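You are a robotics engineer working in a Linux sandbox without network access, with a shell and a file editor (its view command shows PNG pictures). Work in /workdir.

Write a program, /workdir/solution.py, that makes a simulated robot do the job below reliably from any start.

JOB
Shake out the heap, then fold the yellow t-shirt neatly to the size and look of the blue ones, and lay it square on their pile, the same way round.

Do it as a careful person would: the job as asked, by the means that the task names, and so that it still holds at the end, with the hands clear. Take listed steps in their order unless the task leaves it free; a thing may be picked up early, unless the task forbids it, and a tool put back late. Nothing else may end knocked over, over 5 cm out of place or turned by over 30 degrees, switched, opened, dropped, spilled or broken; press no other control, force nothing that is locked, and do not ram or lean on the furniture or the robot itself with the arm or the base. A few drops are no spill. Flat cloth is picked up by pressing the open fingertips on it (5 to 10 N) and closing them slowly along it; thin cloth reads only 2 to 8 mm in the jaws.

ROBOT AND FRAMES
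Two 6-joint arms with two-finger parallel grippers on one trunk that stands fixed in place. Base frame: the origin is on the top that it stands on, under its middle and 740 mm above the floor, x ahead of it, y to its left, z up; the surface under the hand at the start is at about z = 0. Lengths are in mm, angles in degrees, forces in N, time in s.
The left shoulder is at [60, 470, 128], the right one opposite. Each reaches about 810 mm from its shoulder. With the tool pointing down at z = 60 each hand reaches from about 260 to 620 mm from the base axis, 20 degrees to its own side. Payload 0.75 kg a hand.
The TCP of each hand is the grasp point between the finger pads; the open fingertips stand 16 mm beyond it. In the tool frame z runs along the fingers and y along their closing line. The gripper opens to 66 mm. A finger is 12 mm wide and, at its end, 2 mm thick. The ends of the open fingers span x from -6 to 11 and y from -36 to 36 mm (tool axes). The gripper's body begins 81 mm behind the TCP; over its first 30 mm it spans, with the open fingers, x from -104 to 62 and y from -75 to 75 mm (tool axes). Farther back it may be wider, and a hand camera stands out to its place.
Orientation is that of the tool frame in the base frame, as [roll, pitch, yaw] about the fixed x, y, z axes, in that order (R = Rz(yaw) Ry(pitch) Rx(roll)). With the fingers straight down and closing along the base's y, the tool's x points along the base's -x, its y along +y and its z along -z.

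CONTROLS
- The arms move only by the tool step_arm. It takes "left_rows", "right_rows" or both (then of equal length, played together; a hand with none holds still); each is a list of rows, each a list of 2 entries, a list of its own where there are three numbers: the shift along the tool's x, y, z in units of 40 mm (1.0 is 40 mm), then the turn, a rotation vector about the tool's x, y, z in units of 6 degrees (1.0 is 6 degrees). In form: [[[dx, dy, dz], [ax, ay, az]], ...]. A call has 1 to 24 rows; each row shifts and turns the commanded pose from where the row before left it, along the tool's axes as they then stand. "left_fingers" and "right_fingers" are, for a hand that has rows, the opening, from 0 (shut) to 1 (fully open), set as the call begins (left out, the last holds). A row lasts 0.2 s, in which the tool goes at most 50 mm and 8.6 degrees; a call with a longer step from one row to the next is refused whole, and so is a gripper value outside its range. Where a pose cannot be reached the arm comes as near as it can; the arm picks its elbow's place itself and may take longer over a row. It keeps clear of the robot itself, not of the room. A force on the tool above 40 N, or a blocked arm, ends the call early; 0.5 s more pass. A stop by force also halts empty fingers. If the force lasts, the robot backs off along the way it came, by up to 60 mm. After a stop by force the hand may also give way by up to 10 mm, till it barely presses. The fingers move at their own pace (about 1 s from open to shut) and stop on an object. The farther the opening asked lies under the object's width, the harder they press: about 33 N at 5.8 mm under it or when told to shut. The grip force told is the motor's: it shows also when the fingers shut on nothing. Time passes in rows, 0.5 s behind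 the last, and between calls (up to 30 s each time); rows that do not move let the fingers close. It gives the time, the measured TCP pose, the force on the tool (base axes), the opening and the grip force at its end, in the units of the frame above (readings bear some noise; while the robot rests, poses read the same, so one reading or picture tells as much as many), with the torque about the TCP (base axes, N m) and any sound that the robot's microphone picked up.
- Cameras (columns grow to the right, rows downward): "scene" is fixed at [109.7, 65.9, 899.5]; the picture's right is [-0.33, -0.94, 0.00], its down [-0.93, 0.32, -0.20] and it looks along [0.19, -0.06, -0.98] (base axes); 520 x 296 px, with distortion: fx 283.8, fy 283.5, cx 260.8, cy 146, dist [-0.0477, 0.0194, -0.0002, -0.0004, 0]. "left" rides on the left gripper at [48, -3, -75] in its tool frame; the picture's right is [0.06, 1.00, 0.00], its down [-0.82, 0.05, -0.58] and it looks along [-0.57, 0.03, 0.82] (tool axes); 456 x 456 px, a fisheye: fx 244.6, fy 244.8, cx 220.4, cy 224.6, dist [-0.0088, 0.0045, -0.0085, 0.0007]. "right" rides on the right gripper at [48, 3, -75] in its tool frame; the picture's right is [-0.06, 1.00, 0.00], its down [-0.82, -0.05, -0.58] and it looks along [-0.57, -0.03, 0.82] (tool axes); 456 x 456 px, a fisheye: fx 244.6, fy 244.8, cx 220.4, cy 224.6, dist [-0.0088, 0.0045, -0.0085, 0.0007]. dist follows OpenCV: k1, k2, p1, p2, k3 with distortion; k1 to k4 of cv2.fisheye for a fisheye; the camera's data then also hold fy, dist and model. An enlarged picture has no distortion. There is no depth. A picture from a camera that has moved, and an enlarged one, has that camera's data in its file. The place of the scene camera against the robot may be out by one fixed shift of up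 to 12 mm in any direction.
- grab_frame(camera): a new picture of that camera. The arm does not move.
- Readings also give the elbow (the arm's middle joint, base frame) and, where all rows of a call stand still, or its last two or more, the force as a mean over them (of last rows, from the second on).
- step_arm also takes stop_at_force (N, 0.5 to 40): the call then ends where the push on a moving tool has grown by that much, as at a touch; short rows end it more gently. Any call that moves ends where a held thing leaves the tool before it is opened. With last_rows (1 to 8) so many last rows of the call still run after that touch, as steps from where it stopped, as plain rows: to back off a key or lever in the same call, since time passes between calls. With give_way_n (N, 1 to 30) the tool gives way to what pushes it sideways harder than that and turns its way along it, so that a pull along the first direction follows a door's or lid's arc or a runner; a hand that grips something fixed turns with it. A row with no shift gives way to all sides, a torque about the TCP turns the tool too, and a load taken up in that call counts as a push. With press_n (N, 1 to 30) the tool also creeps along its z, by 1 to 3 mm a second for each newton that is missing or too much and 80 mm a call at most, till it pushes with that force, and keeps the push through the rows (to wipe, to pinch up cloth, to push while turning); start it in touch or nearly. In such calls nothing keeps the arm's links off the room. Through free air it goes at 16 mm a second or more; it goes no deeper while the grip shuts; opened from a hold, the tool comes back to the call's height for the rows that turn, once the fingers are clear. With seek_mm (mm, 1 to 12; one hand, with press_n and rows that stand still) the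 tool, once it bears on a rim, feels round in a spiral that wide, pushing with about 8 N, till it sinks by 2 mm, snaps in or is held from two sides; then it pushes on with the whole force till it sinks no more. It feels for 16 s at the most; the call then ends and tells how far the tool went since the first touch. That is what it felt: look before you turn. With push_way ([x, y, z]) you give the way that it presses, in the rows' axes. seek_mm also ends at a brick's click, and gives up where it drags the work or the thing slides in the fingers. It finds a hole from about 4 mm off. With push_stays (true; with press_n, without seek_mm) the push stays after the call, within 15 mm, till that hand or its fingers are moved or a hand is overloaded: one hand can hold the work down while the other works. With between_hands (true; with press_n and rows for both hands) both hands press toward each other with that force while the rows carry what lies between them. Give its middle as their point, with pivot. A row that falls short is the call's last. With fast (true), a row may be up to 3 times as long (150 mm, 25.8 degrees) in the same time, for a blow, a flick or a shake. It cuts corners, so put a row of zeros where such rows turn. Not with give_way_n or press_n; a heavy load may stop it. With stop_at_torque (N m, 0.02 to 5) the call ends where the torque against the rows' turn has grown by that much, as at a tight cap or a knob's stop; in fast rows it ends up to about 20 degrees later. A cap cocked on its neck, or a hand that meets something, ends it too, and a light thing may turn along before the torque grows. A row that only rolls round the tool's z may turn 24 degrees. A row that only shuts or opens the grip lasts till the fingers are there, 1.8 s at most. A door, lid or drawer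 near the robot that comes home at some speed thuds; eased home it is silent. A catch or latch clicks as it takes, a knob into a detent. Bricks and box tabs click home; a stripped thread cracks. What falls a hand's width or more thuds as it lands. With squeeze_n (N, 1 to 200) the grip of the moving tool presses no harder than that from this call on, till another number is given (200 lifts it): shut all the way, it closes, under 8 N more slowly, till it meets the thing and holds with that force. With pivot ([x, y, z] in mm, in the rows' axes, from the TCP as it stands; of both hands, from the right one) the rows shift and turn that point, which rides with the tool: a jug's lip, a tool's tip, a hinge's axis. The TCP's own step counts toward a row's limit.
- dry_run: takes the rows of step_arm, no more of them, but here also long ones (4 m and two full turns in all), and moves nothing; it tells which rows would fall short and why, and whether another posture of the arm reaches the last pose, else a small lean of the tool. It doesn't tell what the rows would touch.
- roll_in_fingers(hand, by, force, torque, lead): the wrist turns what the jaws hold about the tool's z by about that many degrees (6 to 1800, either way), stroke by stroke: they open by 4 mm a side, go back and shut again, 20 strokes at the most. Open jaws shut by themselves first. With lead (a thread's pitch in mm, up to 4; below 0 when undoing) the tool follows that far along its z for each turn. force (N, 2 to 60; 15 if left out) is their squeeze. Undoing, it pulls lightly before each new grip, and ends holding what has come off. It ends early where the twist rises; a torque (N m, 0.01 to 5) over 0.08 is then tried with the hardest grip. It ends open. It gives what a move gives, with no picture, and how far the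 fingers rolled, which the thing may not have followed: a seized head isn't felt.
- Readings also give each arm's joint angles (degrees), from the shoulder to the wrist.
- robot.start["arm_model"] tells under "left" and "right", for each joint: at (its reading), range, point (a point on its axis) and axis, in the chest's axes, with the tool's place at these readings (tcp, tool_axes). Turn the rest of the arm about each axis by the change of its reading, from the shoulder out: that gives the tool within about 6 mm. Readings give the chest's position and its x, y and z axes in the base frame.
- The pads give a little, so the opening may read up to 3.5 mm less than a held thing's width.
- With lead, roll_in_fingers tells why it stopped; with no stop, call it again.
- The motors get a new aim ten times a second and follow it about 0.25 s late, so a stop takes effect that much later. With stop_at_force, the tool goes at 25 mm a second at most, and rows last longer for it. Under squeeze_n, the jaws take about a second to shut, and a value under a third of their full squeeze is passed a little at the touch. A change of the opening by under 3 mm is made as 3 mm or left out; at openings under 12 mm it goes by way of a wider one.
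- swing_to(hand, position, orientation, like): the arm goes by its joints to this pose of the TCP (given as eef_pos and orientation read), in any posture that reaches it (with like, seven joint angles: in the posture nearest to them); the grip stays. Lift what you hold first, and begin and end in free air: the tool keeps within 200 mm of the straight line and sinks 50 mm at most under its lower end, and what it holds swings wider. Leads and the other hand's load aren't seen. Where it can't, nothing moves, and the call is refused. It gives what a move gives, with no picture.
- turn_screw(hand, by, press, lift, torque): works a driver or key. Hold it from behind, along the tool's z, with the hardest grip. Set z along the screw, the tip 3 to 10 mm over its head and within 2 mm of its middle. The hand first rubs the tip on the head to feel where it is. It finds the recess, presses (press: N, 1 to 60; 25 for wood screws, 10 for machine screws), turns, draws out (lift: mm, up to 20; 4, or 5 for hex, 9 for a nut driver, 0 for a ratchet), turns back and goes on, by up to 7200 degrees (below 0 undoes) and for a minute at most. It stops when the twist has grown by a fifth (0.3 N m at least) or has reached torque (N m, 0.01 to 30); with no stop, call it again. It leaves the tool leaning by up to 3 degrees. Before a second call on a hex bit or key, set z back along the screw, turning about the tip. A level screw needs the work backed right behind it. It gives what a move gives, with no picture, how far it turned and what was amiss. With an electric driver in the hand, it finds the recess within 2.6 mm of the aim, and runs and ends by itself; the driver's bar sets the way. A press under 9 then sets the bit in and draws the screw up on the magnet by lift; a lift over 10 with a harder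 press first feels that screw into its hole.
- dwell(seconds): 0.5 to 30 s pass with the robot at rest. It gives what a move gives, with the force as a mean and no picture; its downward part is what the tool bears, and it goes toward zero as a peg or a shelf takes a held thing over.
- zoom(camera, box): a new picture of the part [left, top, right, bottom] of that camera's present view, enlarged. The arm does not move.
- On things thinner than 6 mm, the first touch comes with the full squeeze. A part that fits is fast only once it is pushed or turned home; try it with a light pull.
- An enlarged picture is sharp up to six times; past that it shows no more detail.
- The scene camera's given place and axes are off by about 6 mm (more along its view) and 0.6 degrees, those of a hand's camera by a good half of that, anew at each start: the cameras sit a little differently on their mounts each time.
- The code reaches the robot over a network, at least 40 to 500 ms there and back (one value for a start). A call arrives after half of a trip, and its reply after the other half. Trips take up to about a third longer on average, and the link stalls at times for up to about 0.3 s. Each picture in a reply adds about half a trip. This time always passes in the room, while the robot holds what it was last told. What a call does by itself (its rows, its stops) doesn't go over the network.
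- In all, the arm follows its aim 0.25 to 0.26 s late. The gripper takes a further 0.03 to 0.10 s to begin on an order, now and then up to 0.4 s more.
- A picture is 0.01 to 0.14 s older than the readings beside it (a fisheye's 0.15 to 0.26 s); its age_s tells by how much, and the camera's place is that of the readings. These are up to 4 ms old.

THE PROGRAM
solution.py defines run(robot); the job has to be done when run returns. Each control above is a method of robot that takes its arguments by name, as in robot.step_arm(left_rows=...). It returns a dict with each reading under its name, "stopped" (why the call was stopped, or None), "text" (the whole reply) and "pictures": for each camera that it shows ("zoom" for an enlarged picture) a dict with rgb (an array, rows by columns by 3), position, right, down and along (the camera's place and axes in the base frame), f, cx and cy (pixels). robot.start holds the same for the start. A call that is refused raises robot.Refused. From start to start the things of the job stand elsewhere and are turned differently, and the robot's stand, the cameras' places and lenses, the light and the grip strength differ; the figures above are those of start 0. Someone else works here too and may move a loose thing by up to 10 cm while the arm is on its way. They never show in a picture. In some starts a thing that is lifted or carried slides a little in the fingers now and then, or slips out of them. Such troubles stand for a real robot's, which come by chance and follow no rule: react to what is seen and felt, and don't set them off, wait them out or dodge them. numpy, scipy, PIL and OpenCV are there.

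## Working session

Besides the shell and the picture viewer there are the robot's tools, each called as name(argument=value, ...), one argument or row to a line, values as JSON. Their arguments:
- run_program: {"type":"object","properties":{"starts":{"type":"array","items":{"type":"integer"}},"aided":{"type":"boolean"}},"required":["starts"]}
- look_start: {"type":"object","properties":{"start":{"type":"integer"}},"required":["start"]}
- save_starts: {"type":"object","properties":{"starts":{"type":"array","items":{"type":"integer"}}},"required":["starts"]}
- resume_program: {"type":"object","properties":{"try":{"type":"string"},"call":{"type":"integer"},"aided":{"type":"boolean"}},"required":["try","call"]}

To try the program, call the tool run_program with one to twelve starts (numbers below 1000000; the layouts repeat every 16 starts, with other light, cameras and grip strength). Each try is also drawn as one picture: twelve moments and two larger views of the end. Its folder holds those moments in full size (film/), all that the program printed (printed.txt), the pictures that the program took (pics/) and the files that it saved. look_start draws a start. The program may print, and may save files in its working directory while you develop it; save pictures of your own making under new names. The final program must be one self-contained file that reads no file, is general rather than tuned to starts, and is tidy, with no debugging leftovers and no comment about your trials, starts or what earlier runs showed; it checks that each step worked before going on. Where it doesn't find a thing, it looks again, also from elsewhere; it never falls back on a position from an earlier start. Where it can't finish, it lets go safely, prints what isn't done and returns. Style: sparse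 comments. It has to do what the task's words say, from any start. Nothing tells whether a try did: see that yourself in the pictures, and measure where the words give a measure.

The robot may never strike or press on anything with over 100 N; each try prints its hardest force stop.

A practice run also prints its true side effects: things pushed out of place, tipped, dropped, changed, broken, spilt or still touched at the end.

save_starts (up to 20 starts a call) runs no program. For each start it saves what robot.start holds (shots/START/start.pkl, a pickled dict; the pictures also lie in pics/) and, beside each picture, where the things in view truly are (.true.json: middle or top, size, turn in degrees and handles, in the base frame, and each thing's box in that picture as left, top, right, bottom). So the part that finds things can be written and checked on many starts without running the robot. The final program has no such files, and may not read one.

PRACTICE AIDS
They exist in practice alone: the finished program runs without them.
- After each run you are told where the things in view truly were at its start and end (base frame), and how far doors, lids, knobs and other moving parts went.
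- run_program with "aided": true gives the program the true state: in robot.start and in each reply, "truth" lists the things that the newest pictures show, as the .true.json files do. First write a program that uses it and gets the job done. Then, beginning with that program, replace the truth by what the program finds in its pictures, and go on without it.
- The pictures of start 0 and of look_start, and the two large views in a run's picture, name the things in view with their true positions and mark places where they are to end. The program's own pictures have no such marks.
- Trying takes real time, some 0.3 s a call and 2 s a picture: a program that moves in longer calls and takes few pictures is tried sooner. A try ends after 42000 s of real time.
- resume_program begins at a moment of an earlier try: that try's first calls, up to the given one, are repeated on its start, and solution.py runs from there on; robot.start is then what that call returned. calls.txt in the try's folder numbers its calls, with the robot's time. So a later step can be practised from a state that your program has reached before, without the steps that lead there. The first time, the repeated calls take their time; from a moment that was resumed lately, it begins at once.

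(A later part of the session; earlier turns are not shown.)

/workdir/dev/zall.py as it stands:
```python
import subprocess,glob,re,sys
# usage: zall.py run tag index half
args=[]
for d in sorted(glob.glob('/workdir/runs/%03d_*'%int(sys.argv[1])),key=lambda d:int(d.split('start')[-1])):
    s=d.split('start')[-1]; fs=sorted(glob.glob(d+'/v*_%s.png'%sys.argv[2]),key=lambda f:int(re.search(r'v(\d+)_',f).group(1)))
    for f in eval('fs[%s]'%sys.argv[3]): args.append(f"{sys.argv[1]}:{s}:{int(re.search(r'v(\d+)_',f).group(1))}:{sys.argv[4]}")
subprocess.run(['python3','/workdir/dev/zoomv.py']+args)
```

```bash
cd /workdir; python3 dev/story.py 36 | cut -c1-400; diff src_v2/e_hands.py src/e_hands.py | head -150
```

```text
== 33 end t 476.2 
   v04 t12 fit0.363 -- (195,20,235,0,0) w3.9 rope444 w3.1 
   v08 t64 fit0.933 -- (190,108,216,46,58) lay363 w2.2/2.8 
   v12 t99 fit0.973 FU (262,39,270,357,152) lay381 w3.1/3.4 
   v16 t123 fit0.971 F- (229,31,271,362,85) w3.1/3.1 
   t145 <v19> strip 427 [168, 146, 128] 6.1 -6 !d stacked: the sides are not folded neatly 
   v22 t152 fit0.804 -- (312,41,269,180,-0) w3.9 rope375 w7.0 
   v26 t207 fit0.859 -U (122,77,124,151,51) w3.6 rope403 w2.0 
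   v30 t261 fit0.882 -U (159,81,234,41,56) lay336 w3.1/3.4 
   v34 t291 fit0.918 -- (207,32,257,10,104) lay351 w3.1/3.1 
   v38 t319 fit0.955 FU (250,36,267,-1,150) lay382 w3.6/7.0 
   v42 t348 fit0.959 F- (229,32,270,3,78) w3.1/2.2 
   t369 <v45> strip 434 [170, 148, 128] 2.5 -2 w7.3 
   t398 <v48> half 214 [171, 155] 2.1 -77 push 90 240 26 
   t418 <v52> half 213 [171, 155] 2.2 -77 STOP:stopped in row 5 (right hand): the held  w8.7/7.0 
   t453 <v57> laid [0.85 0.46 0.82 0.65 0.17 0.21 0.25] [([295.0, -173.0, 31.0], 23 push 270 252 -21
== 35 end t 460.4 
   v03 t7 fit0.529 -- (301,-131,73,365,-16) w3.4 rope451 w2.7 
   v07 t59 fit0.928 -- (220,90,206,47,65) lay366 w3.4/2.3 
   v11 t94 fit0.957 FU (262,71,269,-3,142) lay387 STOP:stopped in row 1 (right hand): the held  w3.0/3.8 
   v15 t124 fit0.965 F- (241,70,273,0,88) w3.0/2.3 
   t147 <v18> strip 436 [176, 153, 138] 6.4 -10 w4.9 
   t174 <v21> half 225 [178, 159] 6.0 -84 push 90 114 -9 
   t195 <v26> half 225 [178, 159] 6.0 -84 STOP:stopped in row 5 (right hand): the held  w4.2/6.5 !the left hand has not got all the cloth 
   t214 <v29> half 224 [178, 155] 0.9 -85 
   t218 <v32> half 224 [178, 155] 0.9 -85 STOP:stopped in row 5 (left hand): the held t w4.6/6.8 
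   t259 <v37> laid [1.43 2.11 2.16 2.53 0.27 1.05 9.  ] [([298.0, -198.0, 31.0], 11 !, but its front does not show STOP:stopped in row 5 (left hand): the held t w4.9 push 270 84 -7 
   v43 t307 fit0.742 -- (428,306,79,-0,0) w4.2 rope447 w3.4 
   v47 t361 fit0.747 -- (113,78,43,221,6) push 270 18 4 push 90 18 4 push 90 12 3 push 90 12 3 push 90 12 3 push 90 12 3
== 37 end t 395.0 
   v02 t3 fit0.366 -- (147,75,235,-0,0) w3.9 rope452 w3.3 
   v06 t64 fit0.94 -- (182,104,218,46,52) lay360 w3.6/3.0 
   v10 t101 fit0.958 FU (258,41,271,0,138) lay382 w3.3/3.9 
   v14 t131 fit0.974 F- (241,30,271,362,91) w7.8/2.4 
   t163 <v17> strip 434 [181, 163, 153] 8.7 -9 STOP:stopped in row 5 (right hand): the held  w6.3 
   t199 <v20> half 228 [182, 166] 3.6 -80 push 90 162 22 
   t217 <v23> half 228 [182, 166] 3.9 -80 w7.8/7.5 
   t259 <v28> laid [1.03 1.23 0.83 1.02 0.78 0.84 0.74] [([310.0, -180.0, 31.0], 18 !, but its size is off STOP:stopped in row 2 (left hand): the held t w3.6 push 270 96 -18 
   v32 t310 fit0.776 -- (317,433,337,268,-2) w7.5 rope428 w3.3 
   v36 t378 fit0.912 -U (190,105,217,49,55) push 270 66 -11
== 38 end t 326.9 
   v02 t3 fit0.355 -- (192,76,41,180,-0) w3.2 rope403 w3.2 
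   v06 t62 fit0.772 -- (291,145,265,236,37) w3.8 rope409 w2.9 
   v10 t122 fit0.89 -- (160,86,216,46,47) lay340 w2.9/2.9 
   v14 t154 fit0.971 FU (259,38,268,356,150) lay373 w3.2/3.2 
   v18 t182 fit0.972 F- (239,47,270,1,83) w3.2/2.6 
   t206 <v21> strip 428 [174, 150, 134] 8.5 -9 w5.1 
   t234 <v24> half 227 [175, 156] 2.7 -82 push 90 174 38 
   t252 <v27> half 225 [175, 156] 2.7 -82 STOP:stopped in row 5 (left hand): the held t w4.2/3.8 !the left hand has not got all the cloth 
   t273 <v30> half 225 [176, 151] 1.1 -83 
   t273 <v32> half 225 [176, 151] 1.1 -82 w7.7/8.3 
   t312 <v37> laid [0.96 1.28 0.55 0.17 0.2  0.32 0.66] [([314.0, -162.0, 31.0], 12 push 270 174 -33
== 40 end t 465.4 
   v02 t3 fit0.359 -- (213,111,34,180,0) w2.7 rope450 w3.3 
   v06 t57 fit0.945 -- (167,114,220,43,44) lay363 STOP:stopped in row 1 (right hand): the held  w3.6/3.0 
   v10 t91 fit0.91 -U (245,117,262,4,130) lay357 w3.3/3.3 
   v14 t121 fit0.963 F- (238,89,266,-1,135) lay373 w3.3/3.0 
   v18 t148 fit0.962 FU (235,104,268,-3,133) lay391 w3.0/2.7 
   v22 t174 fit0.967 F- (227,97,269,3,80) w3.3/2.4 
   t199 <v25> strip 434 [172, 151, 131] 6.8 -2 w4.8 
   t231 <v28> half 223 [174, 157] 2.8 -79 push 90 162 -36 push 270 54 -12 push 90 36 -8 !right hand out of reach, approached as far 
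   t273 <v33> half 220 [174, 154] 1.5 -89 w0.0/0.0 !the left hand has not got all the cloth 
   t300 <v36> half 222 [176, 156] 2.1 -90 push 270 24 -5 push 90 24 2 push 0 18 -2 push 180 30 -3 push 0 12 -2 push 180 36 -5 push 270 66 15 push 90 48 11 push 270 30 7 push 90 48 11 push 270 24 5 push 90 36 8
== 41 end t 220.0 
   v02 t2 fit0.354 -- (183,27,233,-0,0) w3.8 rope419 w6.4 
   v06 t61 fit0.877 -- (160,98,225,42,43) lay357 STOP:stopped in row 1 (right hand): the held  w2.2/3.6 
   v10 t89 fit0.955 FU (251,34,266,-1,130) lay374 w3.4/3.5 
   v14 t114 fit0.979 F- (226,31,271,2,83) w2.8/2.2 
   t134 <v17> strip 430 [182, 156, 140] 6.6 -3 w6.9 
   t164 <v20> half 228 [183, 158] 2.2 -81 push 90 168 14 
   t178 <v23> half 228 [183, 158] 2.2 -81 STOP:stopped in row 5 (left hand): the held t w6.3/7.3 
   t208 <v28> laid [0.79 0.48 0.76 0.21 0.23 0.32 0.64] [([288.0, -193.0, 31.0], 12 push 270 162 -18
== 42 end t 223.8 
   v02 t3 fit0.368 -- (83,-27,261,78,5) w3.6 rope455 w2.8 
   v06 t56 fit0.939 -- (152,66,219,43,45) lay353 w2.8/2.8 
   v10 t84 fit0.972 FU (258,73,271,355,144) lay386 w3.4/3.4 
   v14 t114 fit0.969 F- (227,71,271,3,76) w3.1/2.2 
   t137 <v17> strip 435 [173, 155, 138] 5.4 2 w4.8 
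   t163 <v20> half 224 [173, 163] 3.5 -80 push 90 132 -25 
   t178 <v23> half 224 [173, 163] 3.7 -80 STOP:stopped in row 5 (left hand): the held t w5.3/6.5 
   t210 <v28> laid [0.7  0.58 0.67 0.33 0.51 0.63 0.52] [([249.0, -179.0, 31.0], 0. push 270 138 15
== 43 end t 224.8 
   v02 t3 fit0.363 -- (203,37,232,0,0) w2.9 rope451 w3.8 
   v06 t60 fit0.953 -- (176,114,217,46,54) lay363 w2.9/2.4 
   v10 t87 fit0.956 FU (254,40,268,361,134) lay383 w2.9/3.6 
   v14 t111 fit0.975 F- (225,32,269,3,80) w3.1/2.4 
   t133 <v17> strip 434 [174, 150, 138] 6.6 -1 w5.3 
   t159 <v20> half 228 [173, 155] 1.3 -79 push 90 216 30 
   t175 <v23> half 228 [173, 155] 1.4 -79 STOP:stopped in row 5 (left hand): the held t w4.3/6.5 
   t211 <v28> laid [0.82 0.32 0.9  0.77 0.44 0.84 0.76] [([294.0, -197.0, 31.0], 17 push 270 228 -44
== 44 end t 283.1 
   v02 t3 fit0.399 -- (253,-61,213,180,0) w4.8 rope435 w3.7 
   v06 t57 fit0.914 -- (220,84,211,46,64) lay363 w3.3/3.0 
   v10 t88 fit0.948 FU (257,35,268,1,141) lay389 w3.3/3.3 
   v14 t111 fit0.965 F- (234,38,270,2,87) w3.3/2.2 
   t137 <v17> strip 437 [178, 152, 136] 7.3 -6 w8.1 
   t172 <v20> half 223 [178, 156] 1.9 -81 push 90 186 36 
   t188 <v23> half 223 [178, 156] 2.0 -81 w8.1/7.8 
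   t221 <v28> laid [0.61 0.27 0.7  0.52 0.17 0.53 0.88] [([319.0, -178.0, 31.0], 14 push 270 186 -41 push 180 24 -5 push 90 24 -5 STOP:stopped in row 4 (right hand): the force !stopped in row 4 (right hand): the force o push 90 24 -5 push 90 24 -5 push 90 24 -5
== 45 end t 358.5 
   v02 t3 fit0.411 -- (317,-54,209,180,-0) w6.3 rope436 w4.0 
   v06 t60 fit0.958 -- (168,109,216,47,53) lay361 w2.6/3.0 
   v10 t91 fit0.953 FU (235,60,265,-0,127) lay380 w6.9/3.3 
   v14 t120 fit0.968 F- (238,36,269,3,86) w3.0/2.3 
   t141 <v17> strip 436 [182, 158, 140] 6.7 -5 w5.0 
   t170 <v20> half 222 [183, 161] 2.2 -81 push 90 132 0 
   t184 <v23> half 222 [183, 161] 2.2 -81 STOP:stopped in row 5 (right hand): the held  w4.6/5.0 
   t219 <v28> laid [1.05 0.5  0.79 0.2  0.36 0.42 0.52] [([264.0, -181.0, 31.0], 2. !, but its edges are off the pile's STOP:stopped in row 1 (left hand): the held t w3.0 push 270 102 0 
   v32 t259 fit0.831 -- (264,302,331,274,-3) STOP:stopped in row 3 (left hand): the held t w3.6 rope396 w3.6 
   v36 t311 fit0.834 -- (41,122,316,330,4) lay356 w3.3/4.6 
   v40 t346 fit0.868 -- (150,99,122,146,32) push 270 42 2
== 46 end t 311.1 
   v02 t3 fit0.395 -- (314,13,51,0,-0) w3.7 rope436 w3.3 
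   v06 t58 fit0.91 -- (178,100,215,47,49) lay348 STOP:stopped in row 1 (right hand): the held  w3.0/3.0 
   v10 t89 fit0.935 -U (253,44,262,363,134) lay361 w3.7/3.0 
   v14 t119 fit0.963 F- (252,32,266,359,143) lay371 STOP:stopped in row 2 (right hand): the held  w3.3/3.0 
   v18 t144 fit0.968 FU (252,44,269,-2,136) lay387 w3.3/3.3 
   v22 t170 fit0.972 F- (230,35,269,362,82) w3.3/2.2 
   t192 <v25> strip 438 [183, 156, 134] 6.0 -4 w4.1 !the right hand has not got all the cloth 
   t212 <v27> strip 432 [183, 158, 136] 4.8 -4 w6.3 
   t243 <v30> half 217 [182, 159] 1.0 -78 push 90 156 21 
   t259 <v33> half 217 [182, 159] 1.0 -78 w4.4/7.8 
   t298 <v38> laid [0.25 0.1  0.86 0.02 0.27 0.21 0.34] [([301.0, -206.0, 31.0], 15 push 270 150 -16
== 47 end t 310.1 
   v03 t6 fit0.378 -- (313,-20,58,0,-0) w3.9 rope441 w3.6 
   v07 t57 fit0.913 -- (211,90,211,46,56) lay365 w3.1/2.9 
   v11 t86 fit0.965 FU (245,61,265,360,134) lay387 w7.8/3.9 
   v15 t115 fit0.968 F- (238,63,273,2,89) w3.1/2.1 
   t136 <v18> strip 433 [170, 147, 141] 7.7 -9 w4.7 
   t161 <v21> half 220 [172, 157] 0.9 -80 push 90 114 9 
   t178 <v25> half 220 [172, 157] 0.9 -80 w2.3/4.2 !the left hand has not got all the cloth 
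   t195 <v28> half 220 [174, 152] 1.6 -82 
   t195 <v30> half 221 [174, 152] 1.6 -82 w2.6/8.6 !the left hand has not got all the cloth 
   t217 <v33> half 221 [175, 154] 2.1 -83 
   t217 <v35> half 221 [175, 153] 1.7 -83 w2.6/8.6 
   t250 <v40> laid [0.96 0.52 0.87 0.4  0.1  0.95 0.62] [([255.0, -177.0, 31.0], 4. push 270 126 -21 push 180 24 -5 push 90 12 -3 !right hand out of reach, approached as far push 270 30 -7
11,14d10
< def can_reach(hand, place):
<     return 205 < distance(place, SHOULDER[hand]) < 700 and np.linalg.norm(place) > 115 and 60 < place[0] < 490
< 
< 
25a22,44
> class Grip:
>     """Where the open fingertips come down, how the hand stands and sweeps, and the least thickness that it must get."""
> 
>     def __init__(self, place, yaw, lean, sweep, least):
>         self.place, self.yaw, self.lean, self.sweep, self.least = place, yaw, lean, sweep, least
>         self.push = LIGHT_PRESS if sweep.any() else PRESS
> 
> 
> def ridge(hand, place, way, least=1.4):
>     """A grip that pinches up a ridge of cloth, along the way if the hand can turn so."""
>     return Grip(place, grip_yaw(hand, place, way), np.zeros(2), np.zeros(2), least)
> 
> 
> def scoop(hand, edge, inward, yaw, lean, opening=OPENING, least=1.4):
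>     """A grip on all layers at an edge: the outer finger comes down beside them and sweeps in beneath."""
>     half = 33 * opening
>     place = edge + inward * (half - 14)
>     outward = along(yaw) * np.sign(along(yaw) @ along(bearing(hand, place)))
>     leans = lean + np.outer(np.arange(55), outward)
>     lacking = np.linalg.norm(reaching_leans(hand, [(*place, 14)] * len(leans), leans) - leans, axis=1)
>     return Grip(place, free_yaw(hand, place, yaw), leans[np.argmax(lacking < 0.5)], inward * half, least)
> 
> 
38c57,58
<         score = shared - PRIOR * np.sum(shifts ** 2, axis=-1) - 0.5 * turn ** 2
---
>         possible = cv2.matchTemplate(np.abs(known), np.abs(patch), cv2.TM_CCORR)
>         score = shared - 0.9 * possible - 0.06 * np.sum(shifts ** 2, axis=-1) - 0.5 * turn ** 2
40,41c60
<         possible = cv2.matchTemplate(np.abs(known), np.abs(patch), cv2.TM_CCORR)[best]
<         matches.append((score[best], shifts[best] @ axes, shared[best] / (possible + 1), turn))
---
>         matches.append((score[best], shifts[best] @ axes, shared[best] / (possible[best] + 1)))
56c75,76
<         self.scene = self.cloth = None
---
>         self.scene = self.cloth = self.pile = None
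>         self.misses = 0
84c104
<     def look(self, height=4.0):
---
>     def look(self, height=4.0, area=WORK_AREA):
86c106
<         self.scene = self.scene_view(height=height)
---
>         self.scene = self.scene_view(area, height)
89c109
<                 self.scene = self.wide_view("left", place, WORK_AREA, height)
---
>                 self.scene = self.wide_view("left", place, area, height)
111a132,135
>     def can_pinch(self, hand, place):
>         return (205 < distance(place, SHOULDER[hand]) < 700 and np.linalg.norm(place) > 115 and 60 < place[0] < 490
>                 and self.pile.gap(place) > 50)
> 
123,128c147,151
<     def pinch(self, grips, opening=OPENING, floor=0.0, height=0.0, travel=100.0, leans=None, shifts=None):
<         """Pinch cloth of some height on a firm floor; grips gives each hand's place and wanted yaw."""
<         arms, ways, yaws = self.arms, {}, {}
<         for hand, (place, wanted) in grips.items():
<             yaws[hand] = wanted if leans else grip_yaw(hand, place, wanted)
<             behind = place + 20 * along(yaws[hand])
---
>     def pinch(self, grips, opening=OPENING, floor=0.0, height=0.0, travel=100.0):
>         """Take hold of cloth of some height on a firm floor, each hand with its grip."""
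>         arms, ways = self.arms, {}
>         for hand, grip in grips.items():
>             beyond = grip.place + 20 * along(grip.yaw)
130,139c153,163
<             ways[hand] = [(x, y, max(z, floor + travel - 30)), (*behind, floor + travel),
<                           (*behind, floor + height + HOVER)]
<         arms.move(ways, yaws, opening, rest=1, leans=leans or UPRIGHT)
<         for hand, (place, _) in grips.items():
<             self.sight(hand, place, floor + height + 4)
<         aims = {h: grips[h][0] + (arms.tip(h, True) - arms.tip(h))[:2] for h in grips}
<         arms.move({h: [(*aim, floor + height + 24), (*aim, floor + height / 4 + 9)] for h, aim in aims.items()}, pace=25)
<         self.press(list(grips), LIGHT_PRESS if leans else PRESS)
<         if not floor + height:
<             for hand in grips:
---
>             ways[hand] = [(x, y, max(z, floor + travel - 30)), (*beyond, floor + travel),
>                           (*beyond, floor + height + HOVER)]
>         arms.move(ways, {h: grip.yaw for h, grip in grips.items()}, opening, rest=1,
>                   leans={h: grip.lean for h, grip in grips.items()})
>         for hand, grip in grips.items():
>             self.sight(hand, grip.place, floor + height + 4)
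>         aims = {h: grip.place + arms.lag(h)[:2] for h, grip in grips.items()}
>         arms.move({h: [(*aim, floor + height + 24), (*aim, floor + height / 2 + 9)] for h, aim in aims.items()}, pace=14)
>         self.touch_down(grips)
>         for hand, grip in grips.items():
>             if not floor and not grip.sweep.any():
141,148c165,170
<         self.close(shifts or dict.fromkeys(grips, (0.0, 0.0)), LIGHT_PRESS if shifts else PRESS)
<         self.check_hold(grips, Miss)
< 
<     def clamp(self, edges, inward, yaws, leans, bite, floor, height):
<         """Close on all layers at an edge, the outer finger sweeping in beneath them."""
<         opening = bite + 14
<         grips = {h: (place + inward * (bite - opening / 2), yaws[h]) for h, place in edges.items()}
<         self.pinch(grips, opening / 66, floor, height, leans=leans, shifts=dict.fromkeys(edges, inward * opening / 2))
---
>         for push in sorted({grip.push for grip in grips.values()}):
>             self.close({h: grip.sweep for h, grip in grips.items() if grip.push == push}, push)
>         arms.stay(grips, 2, 0.0)
>         for hand, grip in grips.items():
>             if not self.holds(hand) or (arms.width(hand) < grip.least and self.misses < 2):
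>                 raise Miss(f"the {hand} hand has not got all the cloth")
150c172
<     def press(self, hands, push):
---
>     def touch_down(self, hands):
154,155c176,177
<             arms.stay(hands, rows, press_n=push)
<             if all(arms.readings[h + "_force"][2] > push + 2 or before[h] - arms.tip(h)[2] < 2 for h in hands):
---
>             arms.stay(hands, rows, press_n=PRESS)
>             if all(arms.readings[h + "_force"][2] > PRESS + 2 or before[h] - arms.tip(h)[2] < 2 for h in hands):
158c180
<     def close(self, shifts, push):
---
>     def close(self, sweeps, push):
161,162c183,184
<             arms.play({h: [(arms.command[h][0] + np.r_[np.multiply(shift, part), 0], arms.command[h][1])
<                            for part in (0.3, 0.6, 0.85, 1, 1)] for h, shift in shifts.items()}, 0.0, press_n=push)
---
>             arms.play({h: [(arms.command[h][0] + np.r_[sweep * part, 0], arms.command[h][1])
>                            for part in (0.3, 0.6, 0.85, 1, 1)] for h, sweep in sweeps.items()}, 0.11, press_n=push)
164c186
<             arms.stay(list(shifts), 4, 0.0)
---
>             arms.stay(sweeps, 4, 0.0)
167c189
<         return 1.0 < self.arms.width(hand) < 14
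---
>         return 0.6 < self.arms.width(hand) < 14
169c191
<     def check_hold(self, hands, trouble=Setback):
---
>     def check_hold(self, hands):
172c194
<                 raise trouble(f"the {hand} hand holds no cloth")
---
>                 raise Setback(f"the {hand} hand has lost the cloth")
198,204c220,229
```

```bash
cd /workdir; cat src_v2/f_fold.py; sed -n '/def carry/,$p' src_v2/g_stack.py
```

```text
# ---------------------------------------------------------------- folding

# The strip tapers, so that its sides overlap at the hem and stay tucked in.
STRIP_WIDTHS = ((70, 192.0), (400, 145.0))
COLLAR_LINE = 190.0


class Folder(Opener):
    """Folds the face-down shirt into a packet."""

    def fold_far_side(self):
        """Turn the far sleeve and side onto the back; gives the outline that the strip should have."""
        arms, lie = self.arms, self.open_out()
        out, down = lie.across * lie.far, lie.down
        line = []
        for depth, width in STRIP_WIDTHS:
            middle = lie.place((0, depth))
            line.append(middle + out * np.clip(width - distance(middle, self.edge_along(middle, -out)), 56, 108))
        normal = along(heading(line[1] - line[0]) + 90)

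        cuff, sleeve = 0.79 * down - 0.61 * out, 0.61 * down + 0.79 * out
        tip = self.inside(lie.place(SLEEVE_TIP * (lie.far, 1)), 0)
        places = {"left": self.edge_along(tip - 24 * sleeve + 20 * cuff, -cuff) + 2 * cuff,
                  "right": self.edge_along(lie.place((lie.far * 100, 420)), out) - 2 * out}
        shifts = {"left": 14 * cuff, "right": -14 * out}
        self.pinch({h: (places[h], heading(shifts[h]) + 90) for h in HANDS}, 0.45, shifts=shifts)

        ways = {}
        for hand, slack in (("left", 20), ("right", 12)):
            start, across = arms.tip(hand)[:2], 2 * (places[hand] + shifts[hand] - line[0]) @ normal - slack
            end = places[hand] + shifts[hand] - normal * across
            ways[hand] = [(*start + (end - start) * k, 16 + 0.425 * across * z)
                          for k, z in ((0.1, 0.5), (0.35, 1), (0.62, 1), (0.87, 0.52), (1, 0))]
        arms.move(ways, {"left": arms.yaw["left"] - 104, "right": arms.yaw["right"]}, pace=36)
        self.release({"left": -25 * (0.79 * down + 0.61 * out), "right": -25 * out}, 0.35)
        arms.park()
        body = lie.parts()[0]
        return clip_polygon(body, (body - line[0]) @ normal)

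    def fold_hem(self, outline):
        """Draw the strip into the right hand's reach and turn its hem up to the collar."""
        arms = self.arms
        self.look()
        strip = Band(self.complete([outline]), np.array([0.0, -1.0]))
        log("strip", round(strip.length()), [round(strip.width(t)) for t in (70, 220, 400)], round(strip.bulge(), 1), view=self.scene); self.robot.tell()
        if strip.length() < 415 or strip.bulge() > 15 or any(abs(strip.width(d) + 5 - w) > 18 for d, w in STRIP_WIDTHS):
            raise Setback("the sides are not folded neatly")

        down = strip.way
        self.clamp({"right": self.edge_along(strip.middle(390), down)}, -down,
                   {"right": wrap(heading(down) + 90) + 180}, {"right": -12 * down}, 30, 0, 3)
        start = arms.tip("right")[:2]
        top = np.array([max(start[0], 275), start[1] + 62 - max(strip.middle(16)[1] - COLLAR_LINE, 20)])
        arms.move({"right": [(*start + (top - start) * k, z) for k, z in ((0.2, 60), (0.5, 120), (1, 180))]}, pace=30)

        points = self.look()
        chest = Band(points[points @ down < np.min(points @ down) + 220], down).middle(70)
        down = unit(top - chest)
        target = self.edge_along(chest, -down) + 20 * down
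        log("dragged", target.round(), round(heading(down)), view=self.scene, marks=[target])
        arms.move({"right": [(*top + (target - top) * k, z)
                             for k, z in ((0.3, 175), (0.55, 150), (0.8, 95), (0.95, 48), (1, 22))]},
                  {"right": arms.yaw["right"] + wrap(heading(down) - heading(strip.way))}, leans=UPRIGHT, pace=30)
        self.release({"right": -26 * down}, 0.4)
        arms.park()

    def packet(self):
        packet = Band(self.look(), np.array([0.0, -1.0]))
        log("half", round(packet.length()), [round(packet.width(t)) for t in (70, packet.length() - 40)], round(packet.bulge(), 1), round(heading(packet.way)), view=self.scene); self.robot.tell()
        if abs(packet.length() - 226) > 20 or not 150 < packet.width(packet.length() - 40) < 200:
            raise Setback("the hem is not folded up neatly")
        return packet
    def carry(self, packet, first, floor, pile, correction):
        """Lift the packet by the corners of its fold, facing one way at first, and draw it onto the pile."""
        arms, down, length = self.arms, packet.way, packet.length()
        middle, half = packet.middle(length - 40), packet.width(length - 40) / 2 - 20
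        last = first + wrap(pile.angle - first)

        def splay(angle, tilt=0.0):
            return {h: along(angle - 90 * sign) * SPLAY - down * tilt for h, sign in SIDES.items()}

        def both(stations):
            return {h: [(*place + along(angle + 90) * sign * half, z) for place, angle, z in stations]
                    for h, sign in SIDES.items()}

        edges = {h: self.edge_along(way[0][:2], down) for h, way in both([(middle, first, 0)]).items()}
        self.clamp(edges, -down, dict.fromkeys(HANDS, first - 90), splay(first, 12), 32, floor, 8)
        snap(self, HANDS, "fold")
        held, hang = np.mean([arms.tip(h)[:2] for h in HANDS], axis=0), length - 22
        high, end = PILE_HEIGHT + hang + 26, np.array([length / 2 - 13, 0]) + correction
        arms.move(both([(held - down * k, first, z) for k, z in ((5, floor + 60), (25, floor + 0.7 * hang), (55, high))]),
                  leans=splay(first), pace=36)
        start, above = held - down * 55, pile.place(end - (hang + 2, 0))
        arms.move(both([(start + (above - start) * k, first + (last - first) * k, high)
                        for k in np.linspace(0.2, 1, 5)]), dict.fromkeys(HANDS, last - 90),
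                  leans=splay(last), pace=36, rest=3)
        self.check_hold(HANDS)
        self.check_pile(pile); self.robot.tell()
        arms.move(both([(pile.place(end - (hang * k, 0)), last, PILE_HEIGHT + 8 + hang * z)
                        for k, z in ((0.98, 0.97), (0.79, 0.92), (0.56, 0.78), (0.29, 0.52), (0.07, 0.2), (0, 0.03))]),
                  pace=26)
        self.release(dict.fromkeys(HANDS, 26 * pile.ahead), 0.45)
        arms.move({h: [arms.tip(h, True) + (-40, 90 * sign, 60)] for h, sign in SIDES.items()})
        arms.park()
```

```bash
cd /workdir; for s in 41 47 44; do echo "== $s"; grep -n -B9 -A8 "5r P" runs/036_start$s/log.txt | grep -v truth | tail -22 | cut -c1-200; done; cat dev/vs.py; ls runs | grep 030
```

```text
== 41
88-  [81 t=156.2 +58] 12r  R[229 150  38] F[-1 -8  2] w4.1 g19.4 
89-  [82 t=157.6 +29] 2r  R[228 151  36] F[ 0 -1  2] w25.9 g0.0 
90-  [83 t=159.0 +30] 4r  R[221 184  63] F[ 5 16 -1] w26.0 g0.0 
91-  [84 t=164.0 +11] 22r  R[ 275 -506  224] F[-4  1 -4] w26.0 g0.0 
92-<v20> half 228 [183, 158] 2.2 -81
--
101-<v22> pile [ 279. -196.] 12 0.961 1.0 [([288.0, -193.0, 31.0], 12.0), ([277.0, -205.0, 10.0], 9.0)]
102-<v23> half 228 [183, 158] 2.2 -81
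104-  [95 t=182.0 +5] 14r  L[217  12  55] F[ 1 -1  2] w46.6 g0.0 R[336   8  57] F[ -8 -10   0] w46.1 g0.1 
105-<v24> sight left [194.  -9.] [-2.06950502  3.96448597] 0.993 [ 5.3 16.4  2.7]
106-<v25> sight right [308.  15.] [ 6.41046486 -7.67502054] 0.998 [ 6.2 -9.7  2.3]
107-  [98 t=183.7 +19] 4r  L[197   1  28] F[-1  9  7] w45.9 g0.1 R[321  11  32] F[0 0 2] w46.1 g0.0 
108-  [99 t=185.1 +29] 4r P L[197   1  28] F[-2  5  9] w45.2 g0.1 R[317  12  22] F[6 5 7] w46.1 g0.1 
109-  [100 t=186.3 +23] 3r P L[197   0  28] F[-2  5  9] w44.9 g0.0 R[317  12  22] F[8 6 9] w46.1 g0.4 
110:  [101 t=187.8 +31] 5r P L[195  16  27] F[-1  8 -1] w7.1 g7.4 R[312  33  23] F[ 8 11  2] w9.4 g8.9 stopped in row 5 (left hand): the held thing left the tool; the commanded pose is now the measure
111-  [102 t=189.6 +50] 4r  L[195  15  27] F[0 6 1] w6.3 g12.8 R[312  33  23] F[6 8 3] w7.3 g19.0 
112-  [103 t=190.6 +27] 2r  L[195  15  27] F[0 7 0] w6.3 g13.0 R[312  33  23] F[6 8 3] w7.3 g18.7 
113-  [106 t=193.1 +58] 8r  L[186  77 282] F[ 1 -1 -4] w6.2 g12.1 R[302  71 275] F[3 4 0] w6.7 g17.2 
114-  [107 t=197.1 +81] 17r  L[ 159 -142  289] F[-1  2  0] w4.5 g19.8 R[ 177 -289  293] F[2 5 2] w6.6 g16.9 
116-  [109 t=200.4 +68] 13r  L[ 362 -105   76] F[ 0 -2  2] w4.5 g20.2 R[ 377 -244   77] F[-6 -2  2] w6.6 g17.3 
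117-  [110 t=202.0 +35] 2r  L[ 363 -105   74] F[ 0 -1  3] w29.5 g0.1 R[ 379 -244   76] F[-6 -2  1] w29.5 g0.0 
118-  [111 t=203.3 +24] 3r  L[392 -96  97] F[ 4 -7 -2] w29.5 g0.0 R[ 412 -238  114] F[ 1  1 -3] w29.5 g0.0 
== 47
130:  [122 t=205.6 +40] 5r P L[162  46  21] F[  0 -10   2] w7.0 g1.3 R[297  80  18] F[ -7 -12   4] w8.8 g6.9 
131-  [123 t=211.4 +161] 2r  L[162  48  21] F[ 0 -8  4] w2.6 g29.3 R[297  80  18] F[ -6 -13   4] w8.6 g6.6 
132-SETBACK the left hand has not got all the cloth
133-  [124 t=212.8 +30] 2r  L[160  56  25] F[-2  6 10] w37.7 g0.0 R[295  84  20] F[-5 -8  4] w39.3 g0.1 
134-  [125 t=216.6 +23] 16r  L[240 498 186] F[-3  0 -3] w39.8 g0.1 R[ 261 -494  222] F[3 0 0] w39.8 g0.0 
135-<v33> half 221 [175, 154] 2.1 -83
137-<v34> pile [ 265. -180.] 4 0.978 0.97 [([255.0, -177.0, 31.0], 4.0), ([242.0, -182.0, 10.0], 2.0)]
138-<v35> half 221 [175, 153] 1.7 -83
140-  [129 t=220.8 +2] 15r  L[180  50  64] F[ 0 -2  2] w46.8 g0.0 R[310  76  56] F[-4 -7  0] w45.8 g0.0 
141-<v36> sight left [188.  53.] [0. 0.] 0.993 [-22.1  -4.8   3.8]
142-<v37> sight right [298.  72.] [11.8788825   2.62529054] 0.99 [-5.9  4.3  2.1]
143-  [132 t=222.6 +6] 4r  L[161  44  36] F[0 0 3] w46.8 g0.1 R[288  72  30] F[0 1 2] w45.8 g0.0 
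144-  [133 t=224.0 +27] 4r P L[160  46  25] F[0 0 4] w46.5 g0.1 R[287  74  20] F[2 2 6] w45.8 g0.1 
145-  [134 t=225.2 +24] 3r P L[161  46  25] F[-3 -2 10] w46.0 g0.0 R[287  74  20] F[4 4 9] w46.0 g1.0 
146:  [135 t=227.3 +50] 5r P L[159  70  21] F[ 0 -5  4] w6.5 g0.0 R[284  96  21] F[ -6 -13   4] w8.6 g13.8 
147-  [136 t=233.1 +123] 2r  L[160  70  21] F[-1 -4  3] w2.6 g31.7 R[284  96  21] F[ -6 -13   5] w8.6 g13.6 
148-  [139 t=235.7 +37] 8r  L[154 133 278] F[ 0  0 -3] w2.6 g30.3 R[272 145 256] F[ 6 14  4] w7.8 g11.3 
149-  [140 t=239.9 +68] 18r  L[ 128 -124  282] F[ 1 -7  4] w2.3 g30.7 R[ 137 -246  281] F[1 1 3] w7.3 g9.1 
151-  [142 t=243.0 +59] 12r  L[ 328 -113   78] F[ 0 -1  4] w2.3 g30.4 R[ 337 -230   74] F[0 1 4] w7.3 g8.9 
152-  [143 t=244.4 +26] 2r  L[ 329 -113   77] F[ 0 -3  4] w29.4 g0.1 R[ 338 -230   73] F[1 1 2] w29.1 g0.1 
153-  [144 t=245.6 +16] 3r  L[ 360 -108   96] F[-1 -1 -4] w29.4 g0.0 R[ 366 -230  108] F[-1  0 -4] w29.1 g0.1 
154-  [145 t=246.8 +10] 3r  L[324 -24 170] F[ 6 -8  1] w29.4 g0.0 R[ 333 -319  176] F[4 0 1] w29.1 g0.1 
== 44
87-  [81 t=159.6 +60] 12r  R[228 162  36] F[-2 -8  1] w4.8 g33.0 
88-  [82 t=165.4 +126] 2r  R[228 163  34] F[ -3 -10   1] w26.6 g0.0 
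89-  [83 t=167.0 +31] 4r  R[221 198  59] F[ 3 12 -2] w27.0 g0.0 
90-  [84 t=172.0 +11] 22r  R[ 267 -497  222] F[-3  0 -3] w27.0 g0.2 
91-<v20> half 223 [178, 156] 1.9 -81
--
99-  [92 t=188.0 +2] 13r  R[ 272 -497  224] F[4 1 2] w65.9 g0.0 
100-<v22> pile [ 320. -185.] 14 0.971 1.0 [([319.0, -178.0, 31.0], 14.0), ([308.0, -190.0, 10.0], 12.0)]
101-<v23> half 223 [178, 156] 2.0 -81
103-  [95 t=192.0 +2] 14r  L[216 -10  57] F[0 1 2] w46.2 g0.0 R[338  23  54] F[ -8 -10   0] w45.9 g0.1 
104-<v24> sight left [202.  -7.] [ 8. -4.] 0.994 [-2.2 -4.   3.7]
105-<v25> sight right [313.  22.] [-1.57857142  8.09370819] 0.998 [ 1.6 -2.1  2.3]
106-  [98 t=194.1 +10] 4r  L[187 -12  28] F[0 0 2] w46.2 g0.1 R[330  10  30] F[0 0 3] w45.9 g0.0 
107-  [99 t=195.6 +29] 4r P L[187 -11  24] F[-2 -4 10] w45.5 g0.1 R[326  10  22] F[ 8  5 10] w45.9 g0.2 
108:  [100 t=197.2 +39] 5r P L[184  10  20] F[ 0 -9  4] w8.1 g4.2 R[323  31  23] F[ -7 -11   5] w7.8 g11.8 
109-  [101 t=203.2 +125] 2r  L[184  10  20] F[ 1 -9  4] w8.1 g3.9 R[323  31  23] F[ -6 -12   5] w7.8 g12.0 
110-  [104 t=205.9 +49] 8r  L[176  76 276] F[ 0 -1 -3] w4.1 g30.8 R[307  75 264] F[ 7 12  4] w6.7 g8.6 
111-  [105 t=210.0 +75] 17r  L[ 185 -143  279] F[-3 11 -5] w3.7 g28.9 R[ 227 -284  279] F[4 3 3] w5.9 g6.9 
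113-  [107 t=213.3 +69] 12r  L[380 -97  76] F[ 0 -1  3] w3.7 g29.7 R[ 416 -229   70] F[-6 -2  6] w6.3 g7.9 
114-  [108 t=214.7 +36] 2r  L[380 -96  73] F[-2  2  2] w29.6 g0.0 R[ 420 -228   70] F[0 0 2] w29.2 g0.1 
115-  [109 t=216.0 +24] 3r  L[411 -85  94] F[ 0 -1 -4] w29.6 g0.1 R[ 451 -222  104] F[-1  0 -2] w29.2 g0.0 
116-  [110 t=217.2 +5] 3r  L[375   0 166] F[ 6 -7  1] w29.6 g0.1 R[ 417 -311  169] F[6 1 0] w29.2 g0.1 
import sys,glob,cv2,numpy as np,os,re
# usage: vs.py run [starts|all] [regex] [height]
run=sys.argv[1]
if run=='last': run=sorted(glob.glob('/workdir/runs/*'))[-1].split('/')[-1][:3]
ds=sorted(glob.glob('/workdir/runs/%03d_*'%int(run)),key=lambda d:int(d.split('start')[-1]))
if len(sys.argv)>2 and sys.argv[2]!='all': ds=[d for d in ds if d.split('start')[-1] in sys.argv[2].split(',')]
pat=sys.argv[3] if len(sys.argv)>3 else '.'; h=int(sys.argv[4]) if len(sys.argv)>4 else 260
sl=sys.argv[5] if len(sys.argv)>5 else ':'
W=1990; rows=[]; row=[]; w=0
for d in ds:
    fs=[f for f in sorted(glob.glob(d+'/v[0-9]*.png')) if re.search(pat,os.path.basename(f))]; fs=eval('fs[%s]'%sl)
    for f in fs:
        im=cv2.imread(f)
        if im.shape[:2]==(340,440): im=im[15:315,25:395]
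        im=cv2.resize(im,(int(im.shape[1]*h/im.shape[0]),h),interpolation=cv2.INTER_AREA)
        cv2.putText(im,d.split('start')[-1]+' '+os.path.basename(f)[1:-4],(3,13),0,0.45,(0,0,255),1,cv2.LINE_AA)
        if w+im.shape[1]>W: rows.append(row); row=[]; w=0
        row.append(im); w+=im.shape[1]
    if len(sys.argv)>6 and row: rows.append(row); row=[]; w=0
if row: rows.append(row)
rows=[np.hstack(r) for r in rows]; W=max(r.shape[1] for r in rows)
im=np.vstack([np.pad(r,((0,2),(0,W-r.shape[1]),(0,0))) for r in rows]); cv2.imwrite('/workdir/tmp/m.png',im); print(im.shape)
030_start0
030_start1
030_start10
030_start11
030_start2
030_start3
030_start4
030_start5
030_start6
030_start7
030_start8
030_start9
```

```bash
cd /workdir; python3 dev/zall.py 36 laid : 150; ls -la tmp/*.png | tail -5; cat dev/zoomv.py
```

```text
-rw-r--r-- 1 agent agent 2667014 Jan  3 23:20 tmp/m.png
-rw-r--r-- 1 agent agent 2630874 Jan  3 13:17 tmp/m1.png
-rw-r--r-- 1 agent agent 1084502 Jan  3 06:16 tmp/m2.png
import sys,pickle,glob,cv2,numpy as np
for f in ('a_head','c_view'): exec(open(f'/workdir/src/{f}.py').read())
CELL=0.6
# usage: zoomv.py run:start:v[:half] ...   enlarged top views around the yellow shirt
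ims=[]
for a in sys.argv[1:]:
    run,st,v,*r=a.split(':'); R=pickle.load(open('/workdir/runs/%03d_start%s/rec.pkl'%(int(run),st),'rb'))
    p=[x for x in R if x['v']==int(v)-1][-1]['pic']; V=TopView(p,(-50,600,-560,500),10.); c=V.places[V.yellow()]; c=(c.min(0)+c.max(0))/2; h=int(r[0]) if r else 140
    im=TopView(p,(c[0]-h,c[0]+h,c[1]-h,c[1]+h),10.).rgb[::-1,::-1,::-1]; im=cv2.resize(im,(480,480),interpolation=cv2.INTER_AREA); cv2.putText(im,a,(3,15),0,.55,(0,0,255),1,cv2.LINE_AA); ims.append(im)
n=min(4,len(ims))
while len(ims)%n: ims.append(np.zeros_like(ims[0]))
cv2.imwrite('/workdir/tmp/m.png',np.vstack([np.hstack(ims[i:i+n]) for i in range(0,len(ims),n)]))
```

View /workdir/tmp/m.png

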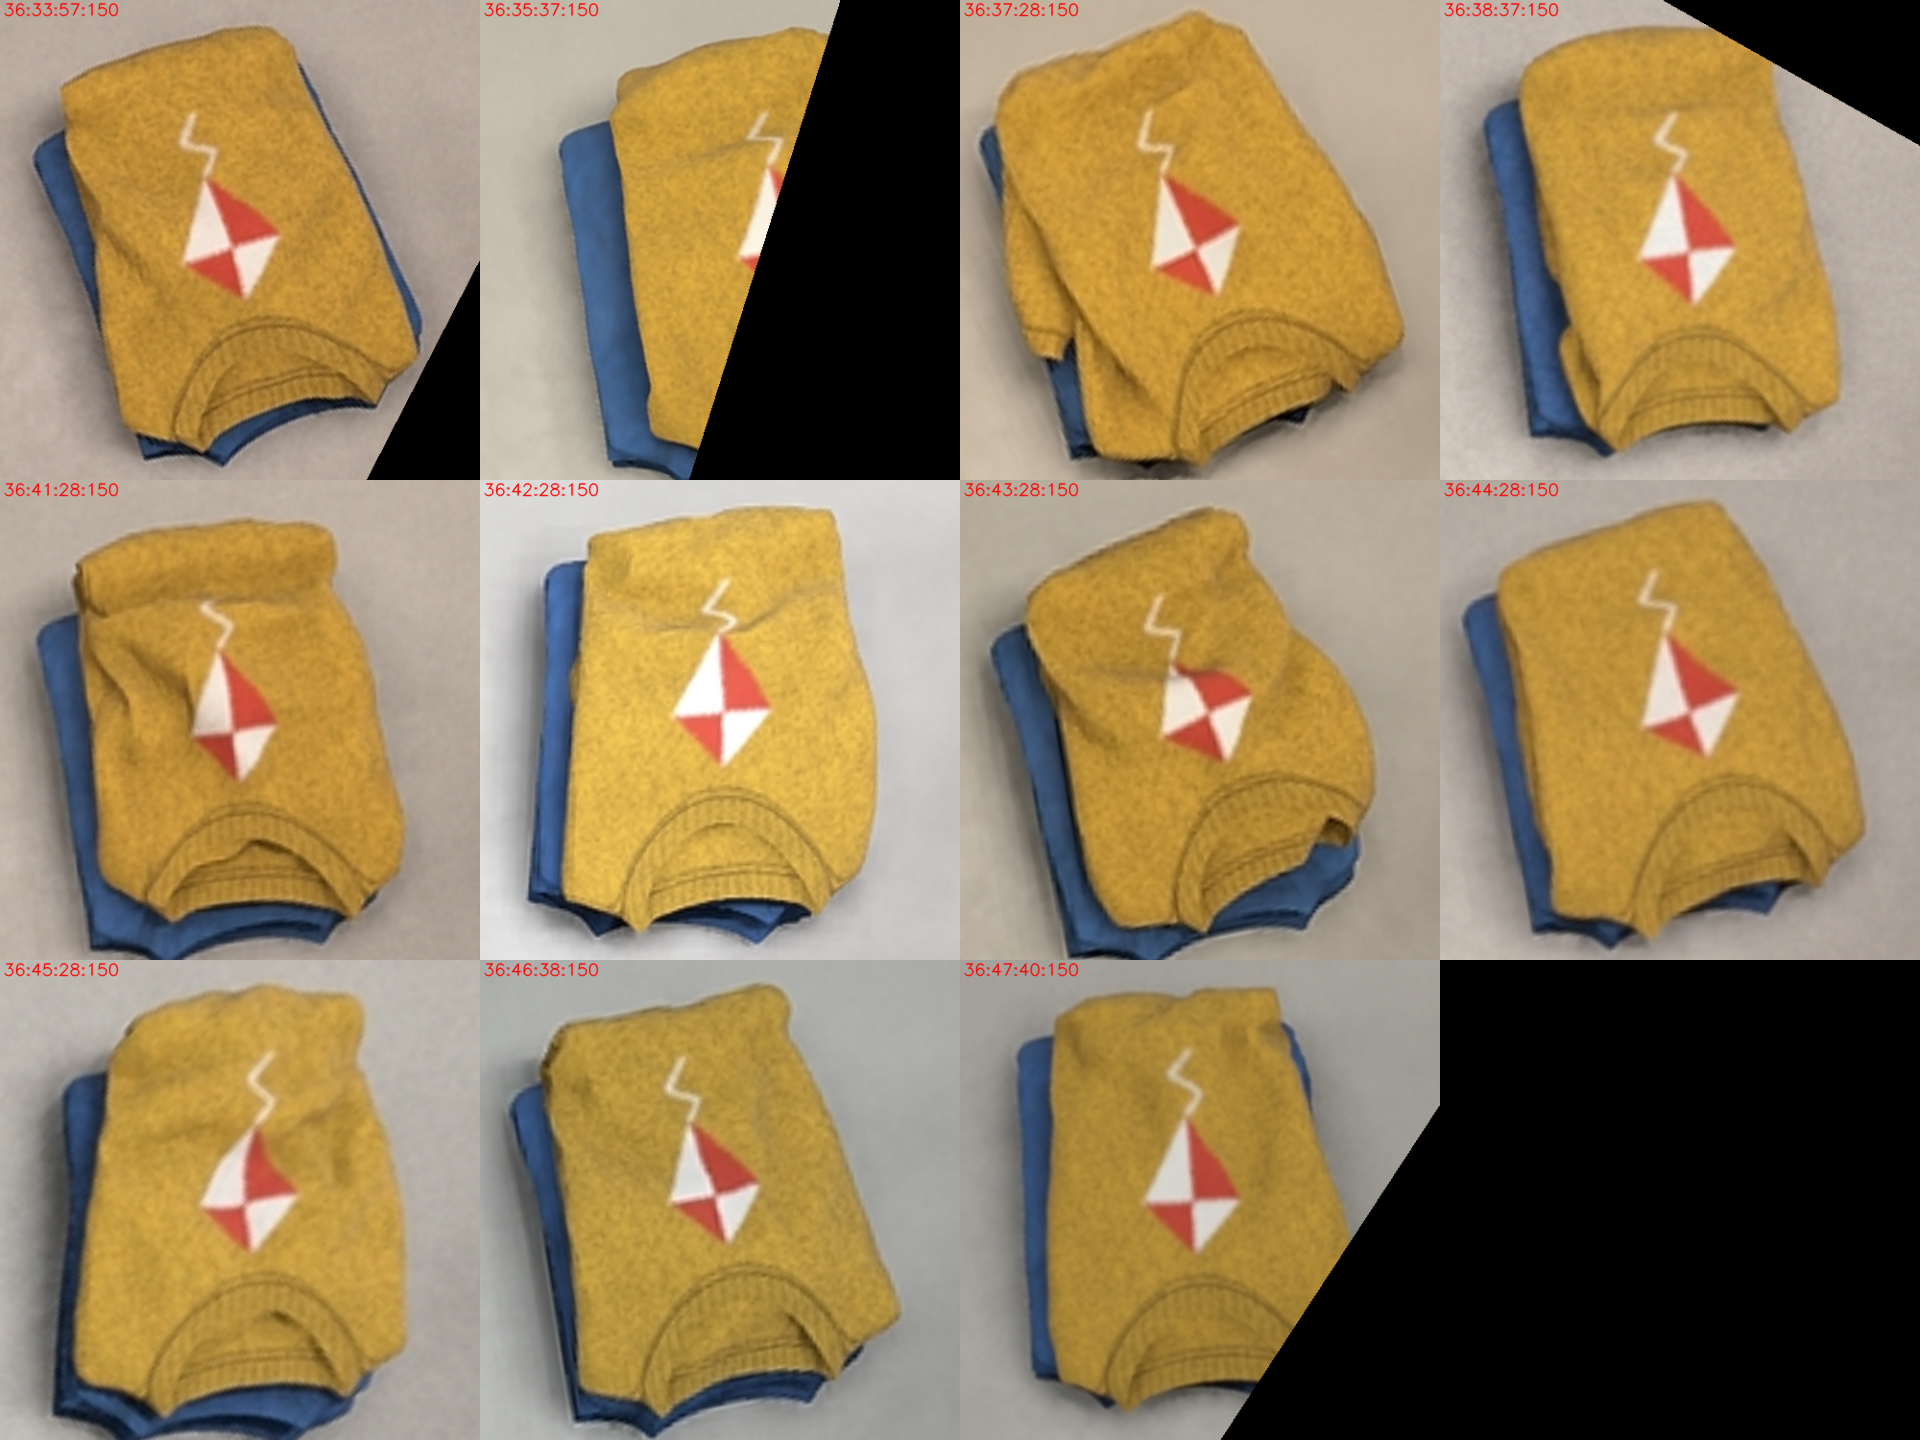

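```bash
cd /workdir; python3 dev/zall.py 30 laid : 150; cp tmp/m.png tmp/m1.png; python3 dev/vs.py 36 all grip_fold 240; python3 dev/story.py 30 | grep -E "==|half|strip" | cut -c1-200
```

```text
(726, 1920, 3)
== 0 end t 220.3 
   t138 <v17> strip 439 [182, 165, 142] 2.2 w5.0 
   t167 <v20> half 217 [182, 165] 2.1 -79 push 90 162 9 
   t180 <v23> half 217 [182, 165] 2.2 -79 w5.0/5.9 
== 1 end t 124.2 
== 2 end t 250.7 
   t176 <v26> strip 445 [181, 160, 138] 1.4 w5.4 
   t199 <v29> half 223 [181, 160] 0.9 -75 push 90 174 -14 
   t215 <v33> half 223 [182, 161] 0.7 -76 w6.9/6.8 
== 3 end t 302.0 
== 4 end t 232.4 
   t140 <v17> strip 439 [196, 168, 142] 4.0 w4.6 
   t173 <v20> half 217 [196, 172] 2.6 -82 push 90 180 -25 
   t187 <v23> half 217 [196, 172] 2.3 -82 w1.8/6.7 
== 5 end t 342.2 
   t159 <v20> strip 435 [193, 174, 151] 2.1 w4.6 
   t184 <v23> half 221 [194, 175] 2.6 -83 push 90 162 22 push 180 192 42 push 270 48 0 
   t224 <v28> half 222 [195, 175] 1.2 -89 w38.9/38.9 
   t241 <v31> half 223 [195, 176] 1.0 -91 push 270 42 -5 
   t253 <v34> half 226 [194, 176] 1.6 -98 w39.3/38.9 
   t270 <v37> half 225 [194, 175] 1.2 -98 push 270 24 -3 push 90 12 -2 !right hand out of reach, approached as far push 90 12 -2 !right hand out of reach, approached as far push 90 12 -2 !right hand o
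== 6 end t 318.9 
   t211 <v28> strip 434 [172, 154, 141] 3.1 w39.8/40.0 
   t227 <v30> strip 430 [173, 154, 139] 3.0 w4.8 
   t256 <v33> half 217 [173, 159] 7.0 -78 push 90 174 38 
   t270 <v36> half 217 [173, 159] 6.6 -78 w6.8/5.4 
== 7 end t 205.8 
   t129 <v17> strip 440 [188, 165, 142] 1.8 w3.7 
   t152 <v20> half 220 [188, 170] 3.7 -79 push 90 252 -7 
   t166 <v23> half 220 [188, 170] 3.9 -79 w4.8/5.1 
== 8 end t 267.3 
   t195 <v28> strip 442 [202, 183, 154] 2.8 w2.7 
   t219 <v31> half 226 [202, 186] 2.0 -90 push 90 126 -28 
   t231 <v34> half 226 [202, 186] 2.0 -90 w1.9/5.8 
== 9 end t 207.1 
   t130 <v17> strip 436 [191, 170, 147] 1.7 w3.6 
   t155 <v20> half 231 [191, 175] 1.1 -83 push 90 156 17 
   t169 <v23> half 231 [191, 174] 1.2 -83 w6.5/4.7 
== 10 end t 227.9 
   t145 <v20> strip 444 [195, 174, 147] 2.7 w4.4 
   t170 <v23> half 220 [196, 176] 1.7 -84 push 90 174 -33 
   t184 <v26> half 219 [196, 176] 1.7 -84 w1.5/3.2 
== 11 end t 241.7 
   t155 <v20> strip 440 [192, 168, 146] 4.5 w5.0 
   t182 <v23> half 222 [191, 170] 0.9 -85 push 90 234 32 
   t198 <v26> half 222 [191, 170] 0.9 -85 w5.7/6.4 
```

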